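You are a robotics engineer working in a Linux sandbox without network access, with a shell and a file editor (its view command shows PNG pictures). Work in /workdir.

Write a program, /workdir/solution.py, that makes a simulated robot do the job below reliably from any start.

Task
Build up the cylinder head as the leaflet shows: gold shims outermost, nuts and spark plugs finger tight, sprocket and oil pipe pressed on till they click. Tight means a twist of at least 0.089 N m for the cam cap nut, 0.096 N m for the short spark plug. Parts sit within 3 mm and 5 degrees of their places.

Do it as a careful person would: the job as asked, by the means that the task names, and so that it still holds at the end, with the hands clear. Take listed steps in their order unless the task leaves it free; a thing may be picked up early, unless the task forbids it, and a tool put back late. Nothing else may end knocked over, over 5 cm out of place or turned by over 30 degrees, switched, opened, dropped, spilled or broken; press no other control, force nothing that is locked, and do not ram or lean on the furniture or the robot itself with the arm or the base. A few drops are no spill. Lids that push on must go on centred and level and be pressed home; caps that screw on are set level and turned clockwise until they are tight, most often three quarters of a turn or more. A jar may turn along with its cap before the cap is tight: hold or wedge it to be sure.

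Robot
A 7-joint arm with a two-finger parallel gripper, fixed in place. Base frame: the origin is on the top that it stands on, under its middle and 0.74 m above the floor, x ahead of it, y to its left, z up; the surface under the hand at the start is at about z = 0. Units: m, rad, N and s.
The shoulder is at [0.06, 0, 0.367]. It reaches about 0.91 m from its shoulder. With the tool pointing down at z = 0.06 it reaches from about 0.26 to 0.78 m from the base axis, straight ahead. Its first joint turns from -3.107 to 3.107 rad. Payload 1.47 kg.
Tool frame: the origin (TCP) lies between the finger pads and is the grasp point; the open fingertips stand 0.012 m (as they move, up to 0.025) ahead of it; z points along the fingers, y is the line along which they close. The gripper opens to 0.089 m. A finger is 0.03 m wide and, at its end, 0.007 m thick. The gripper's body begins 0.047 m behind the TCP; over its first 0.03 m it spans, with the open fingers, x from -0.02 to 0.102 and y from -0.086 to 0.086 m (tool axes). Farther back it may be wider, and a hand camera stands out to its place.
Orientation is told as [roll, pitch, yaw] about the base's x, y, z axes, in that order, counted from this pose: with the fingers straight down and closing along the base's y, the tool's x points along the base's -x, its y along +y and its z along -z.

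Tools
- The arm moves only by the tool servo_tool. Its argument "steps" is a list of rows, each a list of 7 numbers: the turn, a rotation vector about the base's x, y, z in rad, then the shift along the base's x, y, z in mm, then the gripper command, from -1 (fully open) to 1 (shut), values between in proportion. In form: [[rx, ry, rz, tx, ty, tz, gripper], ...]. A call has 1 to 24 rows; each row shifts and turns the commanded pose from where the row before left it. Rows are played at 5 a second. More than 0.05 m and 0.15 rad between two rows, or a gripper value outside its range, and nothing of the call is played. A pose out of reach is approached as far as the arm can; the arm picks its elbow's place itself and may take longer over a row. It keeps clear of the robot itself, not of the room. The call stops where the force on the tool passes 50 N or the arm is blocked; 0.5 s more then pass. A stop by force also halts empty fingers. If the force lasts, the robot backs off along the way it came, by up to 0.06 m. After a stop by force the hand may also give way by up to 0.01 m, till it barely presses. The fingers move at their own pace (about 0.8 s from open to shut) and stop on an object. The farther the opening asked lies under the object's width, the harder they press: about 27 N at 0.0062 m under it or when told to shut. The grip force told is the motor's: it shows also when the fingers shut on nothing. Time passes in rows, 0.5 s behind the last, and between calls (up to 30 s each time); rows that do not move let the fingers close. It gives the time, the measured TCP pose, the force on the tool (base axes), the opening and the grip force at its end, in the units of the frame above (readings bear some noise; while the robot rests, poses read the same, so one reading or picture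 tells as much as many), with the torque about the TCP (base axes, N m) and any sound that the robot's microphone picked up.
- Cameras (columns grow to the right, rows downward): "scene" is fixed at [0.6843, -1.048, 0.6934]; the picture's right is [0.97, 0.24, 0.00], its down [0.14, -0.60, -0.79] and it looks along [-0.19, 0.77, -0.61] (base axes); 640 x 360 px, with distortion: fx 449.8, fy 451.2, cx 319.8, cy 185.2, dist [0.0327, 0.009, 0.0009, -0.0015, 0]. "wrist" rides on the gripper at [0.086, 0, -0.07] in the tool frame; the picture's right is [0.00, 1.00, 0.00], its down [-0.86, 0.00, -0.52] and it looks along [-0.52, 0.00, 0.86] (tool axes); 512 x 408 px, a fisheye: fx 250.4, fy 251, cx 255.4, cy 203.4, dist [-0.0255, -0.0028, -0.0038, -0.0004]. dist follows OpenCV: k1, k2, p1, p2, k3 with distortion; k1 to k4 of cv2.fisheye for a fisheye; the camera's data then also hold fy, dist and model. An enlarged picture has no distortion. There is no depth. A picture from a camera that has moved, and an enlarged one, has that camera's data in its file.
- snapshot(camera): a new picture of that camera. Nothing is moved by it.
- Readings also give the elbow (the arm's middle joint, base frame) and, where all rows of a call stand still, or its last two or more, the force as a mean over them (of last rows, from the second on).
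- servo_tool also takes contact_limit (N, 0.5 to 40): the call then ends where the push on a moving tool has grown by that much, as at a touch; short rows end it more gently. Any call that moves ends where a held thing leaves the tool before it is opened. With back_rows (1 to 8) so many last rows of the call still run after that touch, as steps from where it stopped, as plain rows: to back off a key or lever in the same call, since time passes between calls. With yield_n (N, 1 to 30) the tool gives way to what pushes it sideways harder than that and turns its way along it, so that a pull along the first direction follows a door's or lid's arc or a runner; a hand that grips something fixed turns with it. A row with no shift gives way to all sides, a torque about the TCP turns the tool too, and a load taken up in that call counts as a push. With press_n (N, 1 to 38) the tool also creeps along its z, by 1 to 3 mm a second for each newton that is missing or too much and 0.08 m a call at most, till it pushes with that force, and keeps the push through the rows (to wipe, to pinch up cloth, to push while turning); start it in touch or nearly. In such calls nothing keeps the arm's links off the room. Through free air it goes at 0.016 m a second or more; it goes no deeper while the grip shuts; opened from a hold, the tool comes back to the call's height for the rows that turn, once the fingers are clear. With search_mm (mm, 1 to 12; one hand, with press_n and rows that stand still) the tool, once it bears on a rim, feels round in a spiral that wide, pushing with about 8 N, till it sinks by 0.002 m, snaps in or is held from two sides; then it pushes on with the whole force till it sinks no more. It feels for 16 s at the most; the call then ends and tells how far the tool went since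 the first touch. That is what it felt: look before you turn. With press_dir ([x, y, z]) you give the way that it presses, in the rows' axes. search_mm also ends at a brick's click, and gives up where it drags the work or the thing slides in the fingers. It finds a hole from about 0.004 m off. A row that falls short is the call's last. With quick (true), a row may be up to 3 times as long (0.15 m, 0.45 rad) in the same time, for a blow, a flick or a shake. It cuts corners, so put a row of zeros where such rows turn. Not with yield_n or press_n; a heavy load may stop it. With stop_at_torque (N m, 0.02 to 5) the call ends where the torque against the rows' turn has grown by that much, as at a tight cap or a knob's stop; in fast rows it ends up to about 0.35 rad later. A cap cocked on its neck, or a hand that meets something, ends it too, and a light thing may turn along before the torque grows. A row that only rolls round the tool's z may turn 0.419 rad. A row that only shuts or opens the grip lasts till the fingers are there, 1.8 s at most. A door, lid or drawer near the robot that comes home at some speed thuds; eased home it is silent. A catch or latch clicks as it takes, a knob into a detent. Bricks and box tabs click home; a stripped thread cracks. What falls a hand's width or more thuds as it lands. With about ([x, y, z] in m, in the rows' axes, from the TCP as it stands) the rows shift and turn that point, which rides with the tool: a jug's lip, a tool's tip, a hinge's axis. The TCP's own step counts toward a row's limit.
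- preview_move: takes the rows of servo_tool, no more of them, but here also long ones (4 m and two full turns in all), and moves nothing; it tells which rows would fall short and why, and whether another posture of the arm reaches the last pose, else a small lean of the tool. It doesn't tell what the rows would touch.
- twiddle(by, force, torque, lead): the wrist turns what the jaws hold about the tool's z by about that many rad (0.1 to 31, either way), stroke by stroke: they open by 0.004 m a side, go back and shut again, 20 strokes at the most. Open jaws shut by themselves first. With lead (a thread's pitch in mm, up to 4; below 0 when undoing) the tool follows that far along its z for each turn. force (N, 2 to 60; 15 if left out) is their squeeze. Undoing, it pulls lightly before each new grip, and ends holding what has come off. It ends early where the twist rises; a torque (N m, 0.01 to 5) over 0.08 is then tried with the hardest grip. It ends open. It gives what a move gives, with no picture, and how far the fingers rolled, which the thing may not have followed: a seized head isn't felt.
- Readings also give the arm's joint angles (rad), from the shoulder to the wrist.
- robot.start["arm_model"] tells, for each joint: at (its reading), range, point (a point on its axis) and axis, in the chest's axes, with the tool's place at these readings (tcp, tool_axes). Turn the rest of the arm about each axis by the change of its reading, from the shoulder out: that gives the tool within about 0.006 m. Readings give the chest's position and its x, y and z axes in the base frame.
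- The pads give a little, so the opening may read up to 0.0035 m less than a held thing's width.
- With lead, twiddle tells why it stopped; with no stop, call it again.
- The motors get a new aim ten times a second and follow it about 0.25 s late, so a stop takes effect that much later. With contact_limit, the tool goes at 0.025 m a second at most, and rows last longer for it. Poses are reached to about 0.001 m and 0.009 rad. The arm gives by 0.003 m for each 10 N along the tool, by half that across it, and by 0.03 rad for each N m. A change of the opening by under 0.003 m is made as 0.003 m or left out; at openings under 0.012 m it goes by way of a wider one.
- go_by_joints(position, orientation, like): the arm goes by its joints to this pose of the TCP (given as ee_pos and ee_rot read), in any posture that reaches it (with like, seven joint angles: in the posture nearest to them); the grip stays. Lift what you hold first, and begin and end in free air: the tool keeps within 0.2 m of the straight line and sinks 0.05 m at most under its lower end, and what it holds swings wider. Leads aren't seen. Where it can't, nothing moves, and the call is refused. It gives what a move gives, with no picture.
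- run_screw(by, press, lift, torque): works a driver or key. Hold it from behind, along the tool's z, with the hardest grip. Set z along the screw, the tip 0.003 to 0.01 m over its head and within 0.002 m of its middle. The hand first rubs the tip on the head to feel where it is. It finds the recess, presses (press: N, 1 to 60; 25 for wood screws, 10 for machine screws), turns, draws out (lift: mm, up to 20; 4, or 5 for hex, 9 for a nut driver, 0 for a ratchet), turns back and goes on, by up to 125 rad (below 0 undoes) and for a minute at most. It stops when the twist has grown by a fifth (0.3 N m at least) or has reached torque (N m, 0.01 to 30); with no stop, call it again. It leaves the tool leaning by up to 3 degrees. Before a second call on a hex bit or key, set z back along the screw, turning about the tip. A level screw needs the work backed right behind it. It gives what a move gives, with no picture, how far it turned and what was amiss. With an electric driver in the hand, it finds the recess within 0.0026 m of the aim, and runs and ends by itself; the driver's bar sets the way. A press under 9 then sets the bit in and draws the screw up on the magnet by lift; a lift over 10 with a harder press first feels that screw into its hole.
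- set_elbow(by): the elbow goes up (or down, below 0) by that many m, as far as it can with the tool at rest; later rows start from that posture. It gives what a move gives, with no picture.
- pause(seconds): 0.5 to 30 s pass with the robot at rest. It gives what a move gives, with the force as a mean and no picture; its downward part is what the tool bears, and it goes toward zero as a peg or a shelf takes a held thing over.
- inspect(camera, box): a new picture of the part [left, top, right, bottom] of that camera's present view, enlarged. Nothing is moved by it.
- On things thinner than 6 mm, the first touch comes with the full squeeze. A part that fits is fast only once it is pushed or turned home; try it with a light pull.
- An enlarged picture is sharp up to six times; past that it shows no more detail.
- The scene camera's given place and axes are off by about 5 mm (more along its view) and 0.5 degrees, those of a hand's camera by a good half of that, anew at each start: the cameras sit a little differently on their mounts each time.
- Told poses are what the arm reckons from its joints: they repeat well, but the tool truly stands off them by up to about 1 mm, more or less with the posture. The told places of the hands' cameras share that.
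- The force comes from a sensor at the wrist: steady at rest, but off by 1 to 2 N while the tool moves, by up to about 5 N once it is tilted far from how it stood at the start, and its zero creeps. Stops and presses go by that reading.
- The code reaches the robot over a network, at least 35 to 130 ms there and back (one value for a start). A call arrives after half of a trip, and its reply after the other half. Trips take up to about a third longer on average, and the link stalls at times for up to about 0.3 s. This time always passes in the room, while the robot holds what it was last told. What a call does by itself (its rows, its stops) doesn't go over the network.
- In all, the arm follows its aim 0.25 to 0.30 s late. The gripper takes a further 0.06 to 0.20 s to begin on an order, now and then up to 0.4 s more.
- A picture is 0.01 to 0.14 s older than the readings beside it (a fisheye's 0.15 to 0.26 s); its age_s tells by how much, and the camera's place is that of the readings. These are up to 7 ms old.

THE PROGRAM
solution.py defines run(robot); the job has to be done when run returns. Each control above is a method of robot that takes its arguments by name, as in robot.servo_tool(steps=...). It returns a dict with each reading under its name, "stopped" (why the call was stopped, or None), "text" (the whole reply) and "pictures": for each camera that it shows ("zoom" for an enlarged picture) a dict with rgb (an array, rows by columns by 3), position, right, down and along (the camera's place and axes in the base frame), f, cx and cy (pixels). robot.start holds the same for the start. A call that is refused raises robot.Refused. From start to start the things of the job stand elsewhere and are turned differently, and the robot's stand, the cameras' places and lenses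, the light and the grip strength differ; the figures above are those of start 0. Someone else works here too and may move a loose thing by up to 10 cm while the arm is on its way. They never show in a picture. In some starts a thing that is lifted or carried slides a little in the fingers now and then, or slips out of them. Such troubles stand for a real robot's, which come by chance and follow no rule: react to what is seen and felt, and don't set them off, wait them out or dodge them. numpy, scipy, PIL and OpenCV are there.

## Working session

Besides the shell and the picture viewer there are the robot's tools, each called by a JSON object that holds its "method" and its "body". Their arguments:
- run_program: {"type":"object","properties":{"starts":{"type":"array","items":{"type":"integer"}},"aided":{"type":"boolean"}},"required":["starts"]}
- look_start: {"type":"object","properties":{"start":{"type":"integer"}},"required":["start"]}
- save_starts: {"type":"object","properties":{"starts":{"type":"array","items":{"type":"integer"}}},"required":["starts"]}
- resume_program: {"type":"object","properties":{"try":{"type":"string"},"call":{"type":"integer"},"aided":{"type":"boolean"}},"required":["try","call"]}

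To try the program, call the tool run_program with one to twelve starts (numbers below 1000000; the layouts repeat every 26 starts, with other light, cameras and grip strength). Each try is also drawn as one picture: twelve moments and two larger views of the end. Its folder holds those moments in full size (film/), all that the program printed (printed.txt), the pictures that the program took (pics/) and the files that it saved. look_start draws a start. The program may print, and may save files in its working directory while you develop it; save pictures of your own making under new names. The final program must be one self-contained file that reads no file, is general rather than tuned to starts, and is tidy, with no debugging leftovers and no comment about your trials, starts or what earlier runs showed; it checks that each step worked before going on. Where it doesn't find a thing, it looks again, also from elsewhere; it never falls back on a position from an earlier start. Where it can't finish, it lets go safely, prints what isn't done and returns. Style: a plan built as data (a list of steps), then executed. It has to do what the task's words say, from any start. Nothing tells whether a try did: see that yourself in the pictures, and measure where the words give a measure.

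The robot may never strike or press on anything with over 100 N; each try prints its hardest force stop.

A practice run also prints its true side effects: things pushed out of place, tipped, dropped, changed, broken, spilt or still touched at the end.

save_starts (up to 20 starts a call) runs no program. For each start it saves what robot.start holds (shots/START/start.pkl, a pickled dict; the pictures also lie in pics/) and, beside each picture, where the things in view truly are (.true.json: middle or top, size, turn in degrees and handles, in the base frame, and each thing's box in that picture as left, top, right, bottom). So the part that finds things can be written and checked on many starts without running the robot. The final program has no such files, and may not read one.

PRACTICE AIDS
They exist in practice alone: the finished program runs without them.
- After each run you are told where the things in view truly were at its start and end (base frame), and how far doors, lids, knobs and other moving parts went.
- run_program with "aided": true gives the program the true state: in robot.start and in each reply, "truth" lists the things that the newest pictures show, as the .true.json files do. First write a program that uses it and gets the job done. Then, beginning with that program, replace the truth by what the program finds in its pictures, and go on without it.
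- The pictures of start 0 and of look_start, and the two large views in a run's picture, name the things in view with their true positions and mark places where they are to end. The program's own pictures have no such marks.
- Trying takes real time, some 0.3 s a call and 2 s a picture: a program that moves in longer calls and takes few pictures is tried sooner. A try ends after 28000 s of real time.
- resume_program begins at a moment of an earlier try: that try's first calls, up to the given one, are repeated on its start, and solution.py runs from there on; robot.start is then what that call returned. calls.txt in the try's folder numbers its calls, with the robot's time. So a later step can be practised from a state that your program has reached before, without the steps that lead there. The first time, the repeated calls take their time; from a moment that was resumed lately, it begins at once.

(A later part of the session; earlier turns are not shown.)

View /workdir/v/a.png

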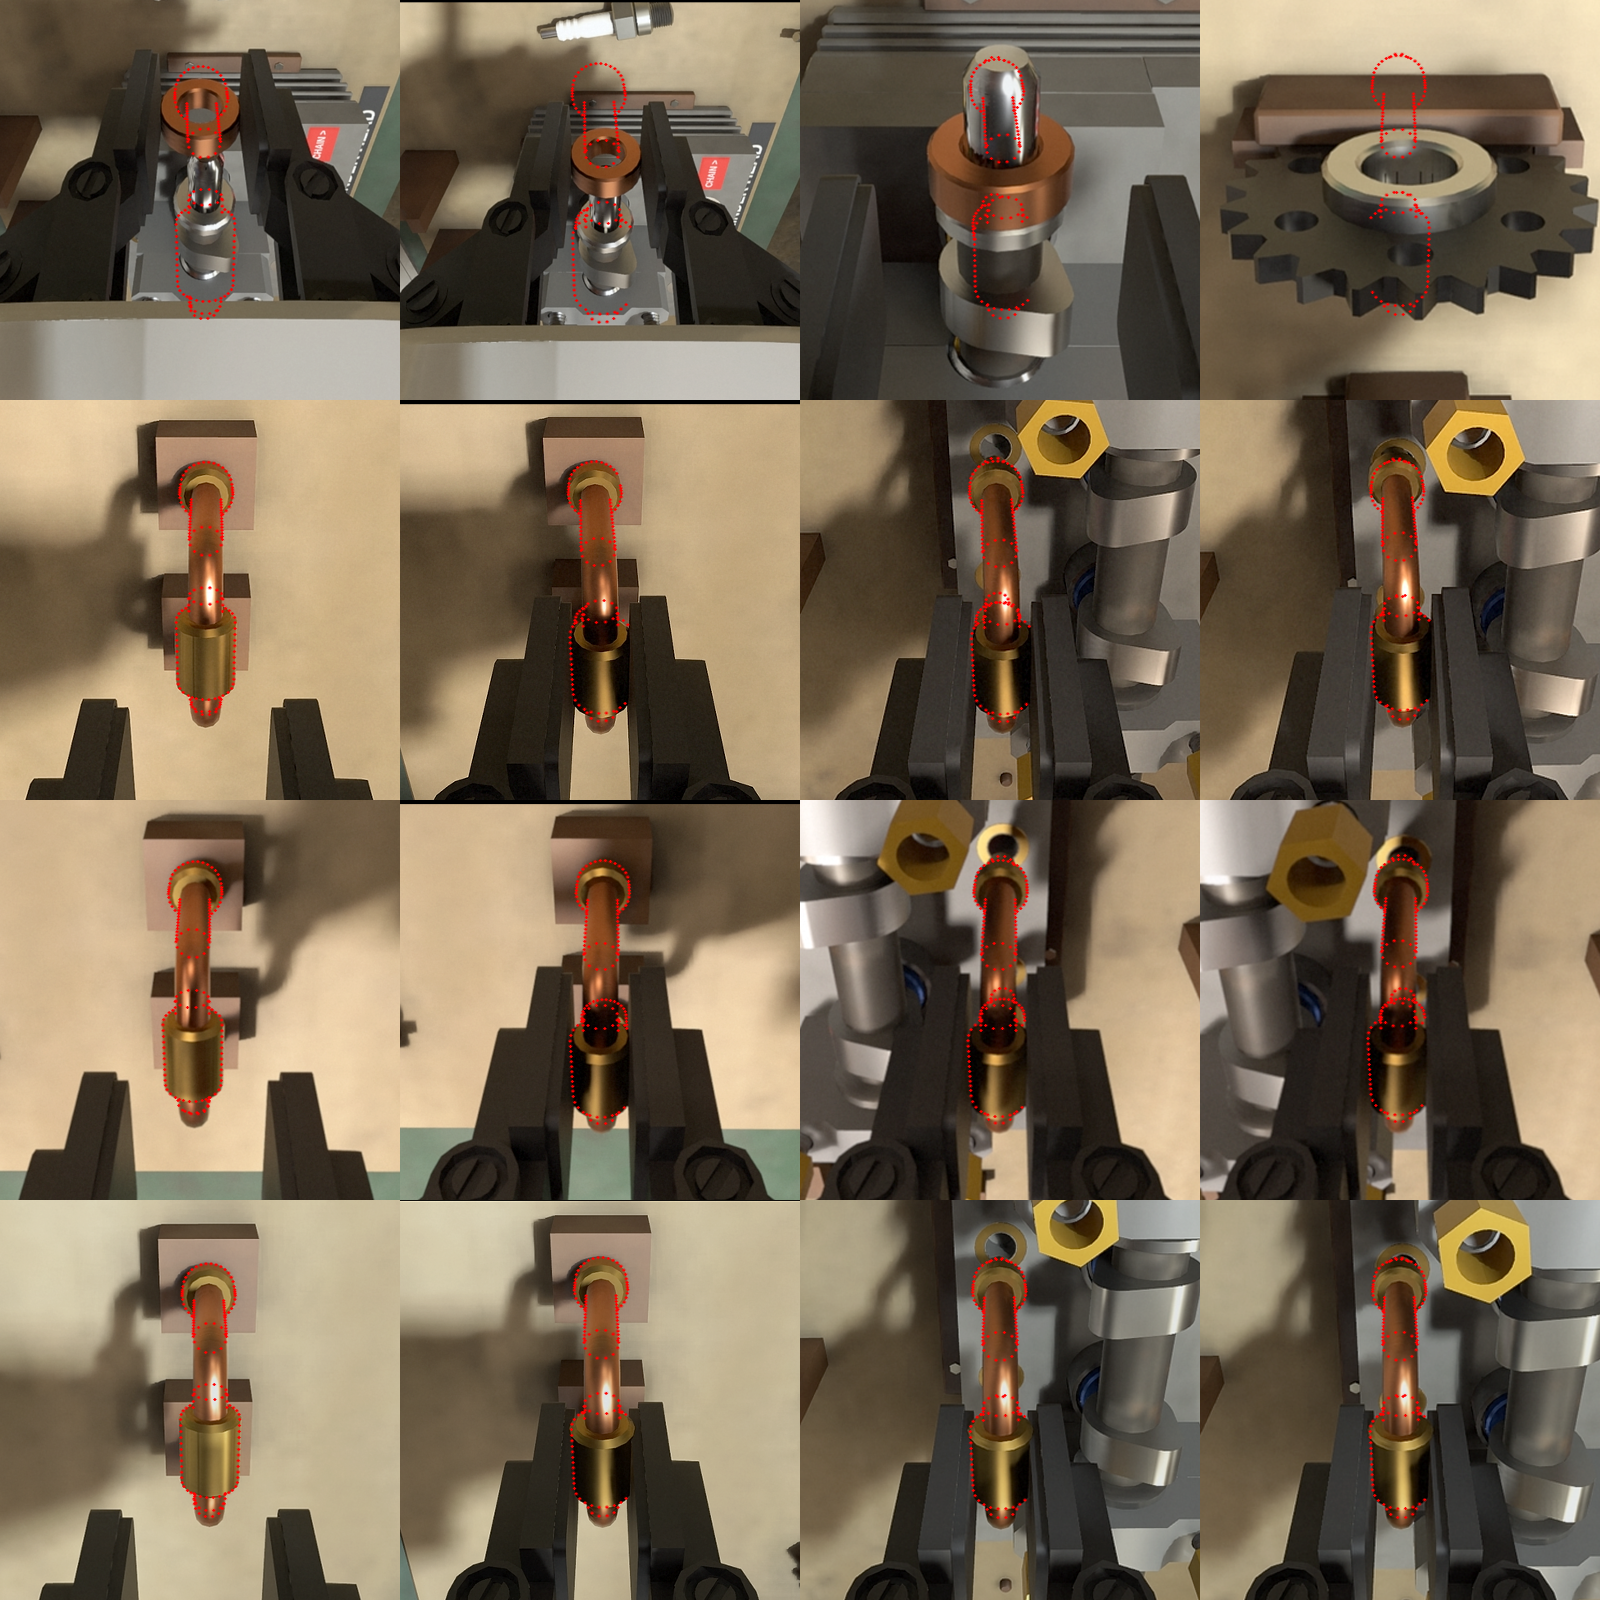

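```bash
cd /workdir; wc -l src/*; cat build.sh
```

```text
   213 src/10_geometry.py
    64 src/20_models.py
   139 src/25_kinds.py
   237 src/30_vision.py
   260 src/40_hand.py
   110 src/45_find.py
   102 src/47_parts.py
   178 src/50_bench.py
   238 src/55_scout.py
   260 src/60_grasp.py
   258 src/70_fitter.py
  2059 total
#!/bin/sh
# build.sh            -> the final program;  build.sh a.py b.py -> library + those files (development)
if [ $# -eq 0 ]; then cat src/*.py > solution.py; else cat src/*.py "$@" > solution.py; fi
python3 -m py_compile solution.py && wc -l solution.py
```

```bash
cd /workdir; cat src/70_fitter.py
```

```text
# ---------------------------------------------------------------- taking, fitting and fastening

TRIES = 16
SINK = 0.8      # how much deeper than the pinch the hand is sent, as it ends a little short
LEAD, TIGHT = 1.25, 0.13    # the threads' pitch in mm, and the twist to end at in N m


class Fitter:
    def __init__(self, robot):
        self.hand = Hand(robot)
        self.bench = Bench(self.hand)
        self.scout, self.planner = Scout(self.bench), Planner(self.bench)
        self.troubles = (Setback, robot.Refused)
        self.move = None

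    def is_done(self, step):
        return (step.part is not None and step.has_reached(self.bench.head, step.part.pose, HOME)
                and (step.fast or not (step.thread or step.clicks)))

    def carry_out(self, step):
        for _ in range(TRIES):
            try:
                self.recover(step)
                if not self.is_done(step):
                    self.work_on(step)
            except self.troubles as trouble:
                print(f"{step}: {trouble}")
                self.planner.shunned += [self.move.pick.tool, self.move.put.tool] if self.move else []
            if self.is_done(step) and not self.bench.held:
                return
        raise DeadEnd("too many tries came to nothing")

    def work_on(self, step):
        """Takes a part once, and brings it as near to the end of the step as that grip allows."""
        part = step.part or self.scout.loose_part(step.kind)
        self.move = move = self.planner.move_for(part, step)
        part.troubles += 1
        if move is None:
            part.looks = 0
            raise (Setback if part.troubles < 4 else DeadEnd)(f"there is no way to take the {step.kind.name}")
        self.pick_up(part)
        if not move.to_seat:
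            step.part, part.fitted = None, False
            self.set_down(move.put, move.put.tool @ move.in_hand)
            return
        clicks = self.hand.clicks
        self.insert(step)
        to_screw = step.thread and self.present_hold().axial
        if to_screw:
            self.check_thread(step)
        step.part, part.fitted = part, True
        if step.clicks:
            step.fast = self.click(step, clicks)
        if to_screw:
            step.fast = self.screw(step)
        self.let_go(move.put)
        self.scout.gauge(step)

    def pick_up(self, part):
        hand, bench, move = self.hand, self.bench, self.move
        way, out = move.pick.way, unit(move.pick.way)
        bench.travel(pose(way) @ move.pick.tool, move.pick.opening)
        if not self.scout.track(part) and part.looks < 2 and not part.fitted:
            self.scout.verify(part)
            raise Setback("it is not as it was")
        tool = part.pose @ inv(move.in_hand)
        if distance(tool, move.pick.tool) > 2.5 and not self.planner.room(tool, move.hold, bench.obstacles([part]), way):
            raise Setback("it has shifted")
        hand.line(pose(way) @ tool)
        hand.advance(pose(-SINK * out) @ tool, 10, 5)
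        reached = (hand.tool[:3, 3] - tool[:3, 3]) @ out < 2
        if reached:
            hand.set_opening(0)
        if not reached or not -3.5 < hand.opening - move.hold.width < move.hold.skew + 2.5:
            hand.set_opening(move.pick.opening)
            hand.line(pose(way) @ tool)
            part.looks = 0
            if not reached:
                self.scout.search_near(part.centre)
            raise Setback("the fingers did not get it" if reached else "the fingers met something")
        offset = apply(inv(hand.tool), tool[:3, 3])
        bench.held, bench.in_hand = part, shift(offset[0], 0, offset[2]) @ move.in_hand
        self.scout.sight_grip()
        if not part.fitted:
            hand.follow([pose(share * way + lift * EZ) @ hand.aim for share, lift in ((0.2, 2), (1, 2), (1, 10))])
            self.check_held()

    def present_hold(self):
        return replace(self.move.hold, tool=inv(self.bench.in_hand))

    def has_lost_hold(self):
        return self.hand.opening < self.move.hold.width - 4.5

    def check_held(self):
        if self.has_lost_hold():
            raise Setback("it slipped out of the fingers")

    def check_slide(self, step):
        """A part that has slid in the fingers must still leave them room at the seat, and a screwed one be held square."""
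        bench, move, hold = self.bench, self.move, self.present_hold()
        if distance(bench.in_hand, move.in_hand) > 2.5 or np.linalg.norm(rotvec_between(bench.in_hand, move.in_hand)) > 0.07:
            tool = step.correction(move.put.tool @ bench.in_hand, move.put.tool @ move.in_hand) @ move.put.tool
            if step.thread and not step.stands and not hold.axial or not self.planner.room(tool, hold, bench.obstacles()):
                raise Setback("it has slid in the fingers")

    def set_down(self, stance, goal):
        """Sets the held part down at that pose."""
        hand, bench, part = self.hand, self.bench, self.bench.held
        bench.travel(pose(stance.way) @ goal @ inv(bench.in_hand))
        self.check_held()
        self.scout.sight_slip(hand.picture(apply(hand.tool @ bench.in_hand, part.kind.shape.centre), part.kind.shape.radius + 15))
        tool = goal @ inv(bench.in_hand)
        hand.line(pose(0.4 * stance.way) @ tool)
        hand.advance(shift(z=-2) @ tool, 3, 4)
        self.let_go(stance)
        part.looks = 0
        if stance is not self.move.pick:
            part.pose = settled(part.kind, part.pose, bench.head)

    def let_go(self, stance):
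        hand, bench = self.hand, self.bench
        bench.held.pose = hand.tool @ bench.in_hand
        bench.held = None
        if hand.command > 0.99:
            hand.set_opening(stance.opening)
        hand.line(pose(stance.way) @ hand.aim, rests=1)

    def insert(self, step):
        """Brings the held part in as far as it goes without being screwed or clicked."""
        hand, bench = self.hand, self.bench
        if step.part and step.has_reached(bench.head, step.part.pose, step.engage) and self.push_in(step, bench.head):
            return
        step.part, bench.held.fitted = None, False
        for _ in range(3):
            self.back_out(step)
            T = nearest_to(self.move.put.tool @ bench.in_hand, step.pose_at(bench.head, step.standoff) @ step.kind.symmetries)
            bench.travel(step.correction(self.move.put.tool @ bench.in_hand, T) @ self.move.put.tool)
            if self.push_in(step, self.line_up(step)):
                return
        raise Setback("it does not go in")

    def line_up(self, step):
        """Brings the held part square before its seat, just short of touching. Gives the head frame as seen from there."""
        for _ in range(4):
            self.check_held()
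            head, T = self.scout.sight_seat(step)
            self.check_slide(step)
            goal = nearest_to(T, step.pose_at(head, step.engage + 3) @ step.kind.symmetries)
            gap, aside = step.gap_of(head, T)
            self.hand.line(step.correction(T, goal) @ self.hand.aim, 15, rests=1)
            if gap < step.engage + 6 and aside < 0.8:
                break
        return head

    def push_in(self, step, head):
        hand, out, free_force = self.hand, step.out(head), self.hand.force

        def gap():
            return step.gap_of(head, hand.tool @ self.bench.in_hand)[0]

        goal = pose(-out * (max(gap() - step.thread, 0) + 2)) @ hand.aim
        for _ in range(4):
            before = gap()
            hand.line(goal, 3 if step.engage > 10 else 1.5, contact_limit=step.push)
            if gap() < step.thread + step.play or before - gap() < 1:
                break
        if gap() > step.thread + step.play and step.guided and (self.present_hold().axial or not step.thread):
            hand.follow([], rests=2, press_n=10, search_mm=3, press_dir=(-out).tolist())
            hand.aim = hand.tool
        hand.ease(free_force)
        self.check_held()
        short, aside = step.gap_of(head, hand.tool @ self.bench.in_hand)
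        return short < step.thread + step.play and aside < 4.5

    def back_out(self, step):
        gap, aside = step.gap_of(self.bench.head, self.hand.tool @ self.bench.in_hand)
        if -5 < gap < step.standoff and aside < 12:
            self.hand.line(pose(step.out(self.bench.head) * (step.standoff - gap)) @ self.hand.aim, 10)

    def click(self, step, clicks_before):
        hand, out, free_force = self.hand, step.out(self.bench.head), self.hand.force
        stiffness = 1.4 + 1.6 * (out @ hand.tool[:3, 2]) ** 2
        for force in (12, 20, 28):
            if hand.clicks == clicks_before:
                hand.line(pose(-out * (force / stiffness + 3)) @ hand.aim, 1.5, contact_limit=force)
                hand.ease(free_force)
        if hand.clicks > clicks_before:
            return True
        pushed = hand.tool
        hand.line(pose(out * 6) @ hand.aim, 0.7, contact_limit=4)
        holds = hand.stopped and distance(hand.tool, pushed) < 1.2
        self.push_in(step, self.bench.head)
        return holds

    def check_thread(self, step):
        """A part that sits on its thread can't be slid along it; a nut that can is upside down."""
        hand, bench, part = self.hand, self.bench, self.bench.held
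        start, free_force = hand.tool, hand.force
        is_deep = step.gap_of(bench.head, start @ bench.in_hand)[0] < step.thread - 2.5
        hand.line(pose(step.out(bench.head) * (5 if is_deep else -5)) @ hand.aim, 1, rests=1, contact_limit=4.5)
        if distance(hand.tool, start) < 3.5:
            hand.ease(free_force)
            return
        if part.kind.twin is not None:
            part.pose, bench.in_hand = part.pose @ part.kind.twin, bench.in_hand @ part.kind.twin
        step.part, part.fitted = None, False
        raise Setback("it does not catch the thread")

    def screw(self, step):
        hand = self.hand
        left = step.gap_of(self.bench.head, hand.tool @ self.bench.in_hand)[0] / LEAD * 2 * PI + 12
        while left > 1:
            rolled, tight = hand.twiddle(min(left, 25), TIGHT, LEAD)
            if tight:
                return True
            left -= max(rolled, 5)
        return False

    def recover(self, step):
        """Empties the hand after a try that came to nothing."""
        hand, bench, part = self.hand, self.bench, self.bench.held
        if part is None:
            return
        hand.aim = hand.tool
        if self.has_lost_hold():
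            self.let_go(Stance(hand.tool, 20, 0, HOVER * EZ))
            self.scout.trace_dropped(part, step)
        elif part.fitted:
            self.let_go(self.move.pick)
        else:
            self.back_out(step)
            self.scout.find_head_again()
            put = self.planner.put_away(part, self.present_hold(), step)
            self.set_down(put or self.move.pick, put.tool @ bench.in_hand if put else part.pose)

    def withdraw(self, step):
        """Leaves the hand empty and well above the work."""
        try:
            self.recover(step)
        except self.troubles as trouble:
            print(f"{step}: {trouble}")
        self.hand.line(shift(z=max(0, 260 - self.hand.aim[2, 3])) @ self.hand.aim)


def run(robot):
    plan, fitter = build_plan(), Fitter(robot)
    step = plan[0]
    try:
        fitter.scout.find_head()
        fitter.scout.survey()
        for step in plan:
            fitter.carry_out(step)
    except (DeadEnd, *fitter.troubles) as trouble:
        print(f"Stopped: {trouble}.")
    fitter.withdraw(step)
    undone = [str(step) for step in plan if not fitter.is_done(step)]
    print("Not done: " + "; ".join(undone) if undone else "The cylinder head is built up.")
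```

```bash
cd /workdir; cat src/10_geometry.py src/20_models.py src/25_kinds.py
```

```text
import itertools
import re
from dataclasses import dataclass, replace
from functools import cached_property, lru_cache

import cv2
import numpy as np
from scipy.optimize import least_squares
from scipy.spatial import ConvexHull, cKDTree
from scipy.spatial.distance import cdist
from scipy.spatial.transform import Rotation

# ---------------------------------------------------------------- geometry (mm, rad; poses are 4 x 4 matrices)

PI = np.pi
EX, EY, EZ = np.eye(3)


def unit(v):
    return v / np.maximum(np.linalg.norm(v, axis=-1, keepdims=True), 1e-9)


def wrap(angle):
    return (angle + PI) % (2 * PI) - PI


def pose(position=(0, 0, 0), rotation=None):
    T = np.eye(4)
    T[:3, 3] = position
    if rotation is not None:
        T[:3, :3] = rotation
    return T


def shift(x=0.0, y=0.0, z=0.0):
    return pose((x, y, z))


def turn(rotvec):
    angle = float(np.sqrt(np.dot(rotvec, rotvec)))
    if angle < 1e-12:
        return np.eye(4)
    x, y, z = np.asarray(rotvec) / angle
    K = np.array([[0, -z, y], [z, 0, -x], [-y, x, 0]])
    return pose(rotation=np.eye(3) + np.sin(angle) * K + (1 - np.cos(angle)) * K @ K)


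def rot_x(angle):
    return turn(EX * angle)


def rot_y(angle):
    return turn(EY * angle)


def rot_z(angle):
    return turn(EZ * angle)


def inv(T):
    return np.linalg.inv(T)


def apply(T, points):
    return np.asarray(points) @ T[:3, :3].T + T[:3, 3]


def turned_about(T, point, rotvec):
    return pose(point) @ turn(rotvec) @ pose(-np.asarray(point)) @ T


def rotvec_between(A, B):
    """The turn, in the outer frame, that takes pose A to pose B."""
    return Rotation.from_matrix(B[:3, :3] @ A[:3, :3].T).as_rotvec()


def align(a, b):
    """The smallest turn that takes direction a to direction b."""
    axis = np.cross(a, b)
    return unit(axis) * np.arctan2(np.linalg.norm(axis), np.dot(a, b))


def distance(A, B):
    return np.linalg.norm(A[:3, 3] - B[:3, 3])


def nearest_to(T, poses):
    """That of the poses which is turned least from T."""
    return poses[np.argmax((poses[:, :3, :3] * T[:3, :3]).sum((1, 2)))]


def levelled(T):
    return shift(*T[:2, 3]) @ rot_z(heading_of(T[:, 0]))


def heading_of(direction):
    return np.arctan2(direction[1], direction[0])


def box(x, y, z):
    return np.array(list(itertools.product(x, y, z)), float)


def grid(x, y, z, spacing):
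    a, b = np.meshgrid(np.arange(x[0], x[1], spacing), np.arange(y[0], y[1], spacing))
    return np.stack([a, b, np.full(a.shape, float(z))], -1)


def lathe(profile, sides=24):
    """The corners of a convex body of revolution about z, from its (z, radius) pairs."""
    a = np.arange(sides) * 2 * PI / sides
    return np.array([(r * np.cos(t), r * np.sin(t), z) for z, r in profile for t in a])


def rod(z0, z1, radius, sides=24):
    return lathe([(z0, radius), (z1, radius)], sides)


def prism(outline, z0, z1):
    return np.array([(x, y, z) for x, y in outline for z in (z0, z1)], float)


def ring(centre, radius, normal=EZ, span=(0, 2 * PI)):
    """A circle drawn on a face, as a chain of points and the face's normal."""
    a = np.linspace(*span, 25)
    side = unit(np.cross(normal, EZ)) if abs(normal[2]) < 0.9 else EX
    return np.asarray(centre) + radius * (np.outer(np.cos(a), side) + np.outer(np.sin(a), np.cross(side, normal))), normal


def frame_mark(x, y, z):
    corners = [(x[0], y[0]), (x[1], y[0]), (x[1], y[1]), (x[0], y[1]), (x[0], y[0])]
    return np.array([(a, b, z) for a, b in corners], float), EZ


class Shape:
    """A union of convex solids, with lines drawn on it and none inside the `cut`; knows which of its edges a camera sees."""

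    def __init__(self, solids, marks=(), spacing=1.5, cut=None):
        self.spacing = spacing
        self.hulls = [ConvexHull(points) for points in solids]
        self.planes = [np.unique(hull.equations.round(5), axis=0) for hull in self.hulls]
        self.corners = np.vstack([hull.points[hull.vertices] for hull in self.hulls])
        self.middles = np.array([hull.points.mean(0) for hull in self.hulls])
        self.radii = np.array([np.linalg.norm(hull.points - m, axis=1).max() for hull, m in zip(self.hulls, self.middles)])
        self.centre = (self.corners.min(0) + self.corners.max(0)) / 2
        self.radius = np.linalg.norm(self.corners - self.centre, axis=1).max()
        self.girth = 7 * self.radius
        self.balance = np.average(self.middles, 0, [hull.volume for hull in self.hulls])
        edges = [(a, b, normal, normal) for chain, normal in marks for a, b in zip(chain, chain[1:])]
        drawn = len(edges)
        for hull in self.hulls:
            for i, (simplex, others) in enumerate(zip(hull.simplices, hull.neighbors)):
                for k, j in enumerate(others):
                    if j > i and hull.equations[i, :3] @ hull.equations[j, :3] < 0.9999:
                        a, b = hull.points[np.delete(simplex, k)]
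                        edges.append((a, b, hull.equations[i, :3], hull.equations[j, :3]))
        rows = []
        for index, (a, b, first, second) in enumerate(edges):
            length = np.linalg.norm(b - a)
            n = max(1, round(length / spacing))
            sharp = index < drawn or first @ second < 0.6
            rows += [np.r_[a + (b - a) * (k + 0.5) / n, (b - a) / length, first, second, sharp, length / n] for k in range(n)]
        rows = np.array(rows)
        point, first, second = rows[:, :3], rows[:, 6:9], rows[:, 9:12]
        keep = np.all([self.distance(point + 0.6 * a - 0.3 * b) > 0 for a, b in ((first, second), (second, first))], axis=0)
        rows = rows[keep & (cut is None or cut.distance(point) > 0)]
        self.points, self.tangents, self.first, self.second = (rows[:, k:k + 3] for k in (0, 3, 6, 9))
        self.sharp, self.lengths = rows[:, 12] > 0, rows[:, 13]

    def distance(self, points):
        """A lower bound of each point's distance from the shape, below 0 inside."""
        return np.min([(points @ p[:, :3].T + p[:, 3]).max(1) for p in self.planes], axis=0)

    def hides(self, points, eye, margin=-0.25):
        hidden = np.zeros(len(points), bool)
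        if not len(points):
            return hidden
        middle = points.mean(0)
        aside = np.linalg.norm(np.cross(self.middles - eye, unit(middle - eye)), axis=1)
        for k in np.flatnonzero(aside < self.radii + np.linalg.norm(points - middle, axis=1).max()):
            p = self.planes[k]
            start = points @ p[:, :3].T + p[:, 3] - margin
            rate = p[:, :3] @ eye + p[:, 3] - margin - start
            t = -start / np.where(np.abs(rate) < 1e-9, 1e-9, rate)
            hidden |= np.where(rate < 0, t, 0).max(1).clip(0) < np.where(rate < 0, 1, t).min(1).clip(None, 1)
        return hidden

    def edges_seen_from(self, eye):
        sight = eye - self.points
        a, b = (sight * self.first).sum(1) > 0, (sight * self.second).sum(1) > 0
        index = np.flatnonzero((a != b) | (self.sharp & a))
        return index[~self.hides(self.points[index], eye)] if len(self.hulls) > 1 else index

    @cached_property
    def core(self):
        """Points spread through the inside."""
        points = np.random.default_rng(0).uniform(self.corners.min(0), self.corners.max(0), (1000, 3))
        depth = -self.distance(points)
        return points[depth > 0.15 * depth.max()][:40]

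    @cached_property
    def skin(self):
        """Points spread over the surface."""
        found, spacing = [], 1.5 * self.spacing
        for hull in self.hulls:
            for a, b, c in hull.points[hull.simplices]:
                n = int(max(np.linalg.norm(b - a), np.linalg.norm(c - a), np.linalg.norm(c - b)) / spacing) + 1
                i, j = np.triu_indices(n + 1)
                found.append(a + np.outer(i / n, b - a) + np.outer(1 - j / n, c - a))
        found = np.vstack(found)
        found = found[np.unique(np.round(found / spacing * 1.2), axis=0, return_index=True)[1]]
        return np.vstack([found[self.distance(found) > -0.5], self.points[self.sharp]])


# ---------------------------------------------------------------- the kit
# Head frame: x along the camshaft toward the chain end, y toward the leaflet, z up from the table.

BOARD_TOP, LOW_DECK, DECK, CAM_AXIS, STUD_TOP = 15.0, 60.0, 77.0, 103.0, 127.0
BORES, SADDLES, STUD_Y, PORT_X, PORT_Y, PLUG_Y = (-78, -22, 22, 78), (-50, 50), 23, 22, 35, -64
ALONG_X = rot_y(PI / 2)

HEAD = Shape(
    [box((-100, 100), (-37, 48), (BOARD_TOP, DECK)), box((-100, 100), (-87, -30), (BOARD_TOP, LOW_DECK))]
    + [box((x - 9, x + 9), (s * 11.15, s * 32), (DECK - 1, CAM_AXIS)) for x in SADDLES for s in (-1, 1)]
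    + [box((x - 9, x + 9), (-13, 13), (DECK - 1, CAM_AXIS - 11)) for x in SADDLES]
    + [lathe([(CAM_AXIS - 1, 3.9), (STUD_TOP - 1.2, 3.9), (STUD_TOP, 2.8)], 12) + (x, s * STUD_Y, 0)
       for x in SADDLES for s in (-1, 1)],
    [ring((x, 0, DECK), 14) for x in BORES]
    + [ring((s * PORT_X, PORT_Y, DECK), r) for s in (-1, 1) for r in (4.22, 7.27)]
    + [ring((x, PLUG_Y, LOW_DECK), r) for x in SADDLES for r in (7.09, 12.26)]
    + [frame_mark((70, 98), (-72, -56), LOW_DECK), frame_mark((-25, 25), (-74, -54), LOW_DECK)], spacing=4)

BOARD_X, BOARD_Y, TABLE_EDGE = (-340, 340), (-126, 174), -172
POSTS = (-305, -258, -211, -164)
BOARD = Shape([box(BOARD_X, BOARD_Y, (0, BOARD_TOP))], spacing=3)
MAT = Shape([box((-500, 500), (TABLE_EDGE + 5, 300), (-0.1, 0))], spacing=500)
PEGS = Shape([rod(BOARD_TOP, 22, 3.6, 8) + (x, 34, 0) for x in POSTS])
FIXTURES = Shape(
    [rod(BOARD_TOP, 23, 7.5, 12) + (x, -26, 0) for x in POSTS]
    + [box((s * 100, s * 112), (-60, 22), (BOARD_TOP, 23)) for s in (-1, 1)]
    + [box((-70, 70), y, (BOARD_TOP, 23)) for y in ((-99, -87), (48, 60))]
    + [box((x - 16, x + 16), (-100, -69), (BOARD_TOP, 31)) for x in (210, 280)]
    + [box((x - 7, x + 7), (114, 150), (BOARD_TOP, 72)) for x in SADDLES]
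    + [box((x - 12, x + 12), (87, 111), (BOARD_TOP, 28.5)) for x in (228, 272)]
    + [box((214, 236), (-8, 16), (BOARD_TOP, 27)), box((220, 230), (-19, 27), (BOARD_TOP, 27))]
    + [box((280, 300), (-22, 30), (BOARD_TOP, 31)), box((287, 293), (-28, 36), (BOARD_TOP, 31))], spacing=3)
NAME_PLATE = Shape([box((-85, 85), (-122, -104), (BOARD_TOP - 0.2, BOARD_TOP + 0.1))])

# Leaflet frame: x along its foot, y toward its back.
LEAFLET_LEAN = rot_x(np.radians(62))
LEAFLET = Shape([apply(LEAFLET_LEAN, box((-210, 210), (0, 300), (-1, 1)))], spacing=6)

TAPPET = Shape([lathe([(0, 12.1), (1.5, 13.5), (24, 13.5)])], [ring((0, 0, 24), 12.15)])
SHIM = Shape([lathe([(0, 10.4), (0.6, 11), (3.4, 11), (4, 10.4)])])
NUT = Shape([rod(0, 13, 7.5, 6)], [ring((0, 0, 13), 4.3), ring((0, 0, 0), 4.3, -EZ)], spacing=1)
CAP = Shape(
    [prism([(sx * x, sy * y) for x, y in ((32, 4), (28, 9)) for sx in (-1, 1) for sy in (-1, 1)], 0, 16),
     np.vstack([box((-15.5, 15.5), (-9, 9), (15.4,)), box((-9.1, 9.1), (-9, 9), (19,))])],
    [ring((s * STUD_Y, 0, z), 4.55, n) for s in (-1, 1) for z, n in ((16, EZ), (0, -EZ))]
    + [ring((0, s * 9, 0), 11.2, s * EY, (0, PI)) for s in (-1, 1)]
    + [(box((s * 11.2,), (-9, 9), (0,)), -EZ) for s in (-1, 1)], cut=Shape([box((-11, 11), (-10, 10), (-1, 1))]))
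PLUG = Shape([lathe([(0, 5.8), (1, 6.8), (13, 6.8)]), rod(12, 21, 10), rod(20, 31, 12, 6),
              lathe([(30, 6.1), (48, 6.1), (63.3, 5)]), rod(62.5, 72.5, 2.8, 12)])
SPACER = Shape([lathe([(-5, 13.3), (-4.3, 14), (4.3, 14), (5, 13.3)])], [ring((0, 0, s * 5), 7.6, s * EZ) for s in (-1, 1)])
SPROCKET = Shape([lathe([(-7, 12.3), (-6.3, 13), (6.3, 13), (7, 12.3)]), rod(-2.2, 2.2, 27.3)],
                 [ring((0, 0, s * z), r, s * EZ) for s in (-1, 1) for z, r in ((7, 8.1), (6.2, 13.1))], cut=Shape([rod(-3, 3, 30)]))
PIPE = Shape(
    [rod(0, 38, 3.5, 12) + (s * PORT_X, 0, 0) for s in (-1, 1)]
    + [lathe([(8, 6.4), (13.5, 6.4), (14.5, 5.4)], 16) + (s * PORT_X, 0, 0) for s in (-1, 1)]
    + [apply(shift(z=47) @ ALONG_X, points)
       for points in (rod(-14, 14, 3.5, 12), lathe([(-9, 5.4), (-8.2, 6.2), (8.2, 6.2), (9, 5.4)]))])
CAMSHAFT = Shape(
    [rod(-96, 101, 8.6), rod(100, 104, 12.8), lathe([(103, 6.9), (130, 6.9), (134, 4.5)])]
    + [rod(x - 9, x + 9, 10.9) for x in SADDLES] + [rod(s * 37, s * 40, 13.8) for s in (-1, 1)]
    + [np.vstack([rod(x - 6, x + 6, 12.4), rod(x - 6, x + 6, 5.2) + (-8.8, s * 8.8, 0)]) for x, s in zip(BORES, (1, -1, 1, -1))],
    spacing=2.5)



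@dataclass(eq=False)
class Kind:
    name: str
    shape: Shape
    count: int
    pinches: tuple          # where the pads may bear: (point between them, closing direction, width, dislike)
    spins: int = 1          # in how many rolls about its z it is gripped alike
    rests: tuple = ()       # how it may lie: (attitude with the long side along x, headings to try)
    props: tuple = ()       # the same, for when it is propped on something
    tint: tuple = None      # weights of log red, green and blue that come to over 1 on it
    flip: np.ndarray = None  # turns it end for end, where both ends are alike
    twin: np.ndarray = None  # turns it end for end, where the ends only look alike
    hollow: bool = False    # open at the top end only, which tells it from its twin
    bites: tuple = (4, 7)   # how far the fingertips pass the point between the pads
    homes: tuple = ()       # the poses, in the head frame, at which the kit's holders keep it

    @cached_property
    def symmetries(self):
        ends = [np.eye(4)] + [self.flip] * (self.flip is not None)
        return np.array([end @ roll for end in ends for roll in rolls(self.spins)])

    @cached_property
    def ups(self):
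        """The directions in the part that point up when it lies at rest."""
        found = [attitude[2, :3] @ S[:3, :3] for attitude, _ in self.rests for S in self.symmetries] + [-EZ] * (self.twin is not None)
        return np.unique(np.round(found, 3) + 0.0, axis=0)


def headings(span, step):
    return np.radians(np.arange(0, span, step))


def rolls(count):
    return np.array([rot_z(a) for a in headings(360, 360 / count)])


def end_for_end(length):
    return shift(z=length) @ rot_x(PI)


def propped(rests, slopes):
    return tuple((rot_y(slope) @ attitude, angles) for attitude, angles in rests for slope in slopes)


ROUND = 24
UPRIGHT, INVERTED, ON_SIDE, ON_FLAT = np.eye(4), rot_x(PI), rot_x(PI / 2), ALONG_X @ rot_z(PI / 6)
GOLD, BLUE = (0.7, 0.7, -1.4), (-2, 0, 2)
PLUG_RESTS = ((ON_FLAT, headings(360, 10)),)
CAP_RESTS = (UPRIGHT, headings(180, 10)), (INVERTED, headings(180, 10)), (ON_SIDE, headings(360, 10))
KINDS = {kind.name: kind for kind in (
    Kind("plug", PLUG, 2, [((0, 0, 42), EY, 12, 0), ((0, 0, 49), EY, 12, 0), ((0, 0, 58), EY, 10.6, 0.4), ((0, 0, 7), EY, 13.6, 1),
                           ((0, 0, 25), EY, 23, 1), ((0, 0, 36), EZ, 74, 1.2)], ROUND,
         PLUG_RESTS, propped(PLUG_RESTS, (-0.3, -0.15, 0.15, 0.3))),
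    Kind("tappet", TAPPET, 4, [((0, 0, 20), EY, 27, 0), ((0, 0, 10), EY, 27, 0.1), ((0, 0, 12), EZ, 24, 0.5)], ROUND,
         ((UPRIGHT, [0]), (ON_FLAT, headings(180, 15))), twin=end_for_end(24), hollow=True),
    Kind("nut", NUT, 4, [((0, 0, z), *across) for z in (10, 3) for across in ((EY, 13, 0), (EX, 15, 0.6))], 6,
         ((UPRIGHT, headings(60, 20)), (ON_FLAT, headings(180, 20))), tint=GOLD, twin=end_for_end(13)),
    Kind("cap", CAP, 2, [((0, 0, 10), EX, 64, 0), ((0, 0, 11), EY, 18, 0.2)]
         + [((22, 0, 9), s * axis, width, 0.6) for s in (-1, 1) for axis, width in ((EY, 18), (EZ, 16))], 2,
         CAP_RESTS, propped(CAP_RESTS, (-0.33, 0.33))),
    *(Kind(name, SHIM, 2, [((0, 0, 2), EY, 22, 0)], ROUND, ((UPRIGHT, [0]),), ((rot_y(0.45), headings(360, 20)),), tint,
           end_for_end(4), bites=(2.6, 1.4), homes=tuple(shift(x, -26.4, 23) for x in POSTS))
      for name, tint in (("gold shim", GOLD), ("blue shim", BLUE))),
    Kind("camshaft", CAMSHAFT, 1, [((0, 0, 0), s * EY, 17.4, 0) for s in (-1, 1)], homes=(shift(0, 131.6, 75) @ ALONG_X,)),
    Kind("spacer", SPACER, 1, [((0, 0, 0), EY, 28, 0), ((0, 0, 2), EY, 28, 0.5)], ROUND, ((UPRIGHT, [0]), (ALONG_X, headings(180, 15))),
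         flip=INVERTED, homes=(shift(225.2, 3.6, 35) @ ALONG_X,)),
    Kind("sprocket", SPROCKET, 1, [((0, 0, 0), EY, 55, 0)], ROUND, ((UPRIGHT, [0]),),
         flip=INVERTED, homes=(shift(290.2, 3.6, 48) @ ALONG_X,)),
    Kind("oil pipe", PIPE, 1, [((0, 0, 47), EY, 12.6, 0), ((0, 0, 30), EX, 51, 1)], 2, ((ON_SIDE, headings(360, 10)),),
         bites=(2.5, 4, 7), homes=(shift(250, 99, 20.5),)))}
SHIMS = KINDS["gold shim"], KINDS["blue shim"]


@dataclass(eq=False)
class Step:
    """One part and its place on the head."""
    kind: Kind
    seat: np.ndarray        # the part's pose when home, in the head frame
    engage: float           # how far short of the seat it can first touch
    push: float             # the force at which a push toward the seat ends, N
    play: float = 2.2       # how far short of the seat it may be let go
    thread: float = 0.0     # the last mm of the way that are screwed
    clicks: bool = False
    way_out: tuple = (0, 0, 1)
    part: "Part" = None     # the part that is on the seat or on its way in
    fast: bool = False      # screwed tight or clicked

    def __str__(self):
        return f"{self.kind.name} at ({self.seat[0, 3]:.0f}, {self.seat[1, 3]:.0f})"

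    @property
    def stands(self):
        """Whether the part stays in its hole when it is let go before it is fast."""
        return self.engage - self.thread > 4

    @property
    def guided(self):
        """Whether a hole or a pin leads the part to its seat."""
        return self.engage > 3

    @property
    def standoff(self):
        return self.engage + 14

    def out(self, head):
        return head[:3, :3] @ self.way_out

    def pose_at(self, head, gap):
        return pose(self.out(head) * gap) @ head @ self.seat

    def correction(self, T, goal):
        """The move that takes the part from pose T to the goal; a round or threaded part keeps its roll."""
        spin = align(T[:3, 2], goal[:3, 2]) if self.thread or self.kind.spins == ROUND else rotvec_between(T, goal)
        return pose(goal[:3, 3] - T[:3, 3]) @ turned_about(np.eye(4), T[:3, 3], spin)

    def gap_of(self, head, T):
        """How far a part at that pose is short of the seat, and how far beside the way in."""
        offset = apply(T, self.kind.shape.centre) - apply(head @ self.seat, self.kind.shape.centre)
        return offset @ self.out(head), np.linalg.norm(np.cross(offset, self.out(head)))

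    def has_reached(self, head, T, gap):
        short, aside = self.gap_of(head, T)
        return short < gap and aside < 2.5


def build_plan():
    """The leaflet's steps, in its order."""
    return [
        *(Step(KINDS["tappet"], shift(x, 0, 63), engage=14, push=7, play=2.5) for x in BORES),
        *(Step(KINDS["gold shim" if abs(x) == max(BORES) else "blue shim"], shift(x, 0, 86), engage=1.5, push=3, play=4) for x in BORES),
        Step(KINDS["camshaft"], shift(z=CAM_AXIS) @ ALONG_X, engage=11, push=10),
        *(Step(KINDS["cap"], shift(x, 0, CAM_AXIS) @ rot_z(PI / 2), engage=24, push=8) for x in SADDLES),
        *(Step(KINDS["nut"], shift(x, s * STUD_Y, 119), engage=8, push=3, thread=7) for x in SADDLES for s in (-1, 1)),
        Step(KINDS["spacer"], shift(108.5, 0, CAM_AXIS) @ ALONG_X, engage=30, push=5, way_out=(1, 0, 0)),
        Step(KINDS["sprocket"], shift(121.5, 0, CAM_AXIS) @ ALONG_X, engage=19, push=8, play=3.5, clicks=True, way_out=(1, 0, 0)),
        Step(KINDS["oil pipe"], shift(0, PORT_Y, 69.5), engage=7.5, push=6, play=3.5, clicks=True),
        *(Step(KINDS["plug"], shift(x, PLUG_Y, 48.7), engage=11.3, push=4, play=4.2, thread=5) for x in SADDLES)]
```

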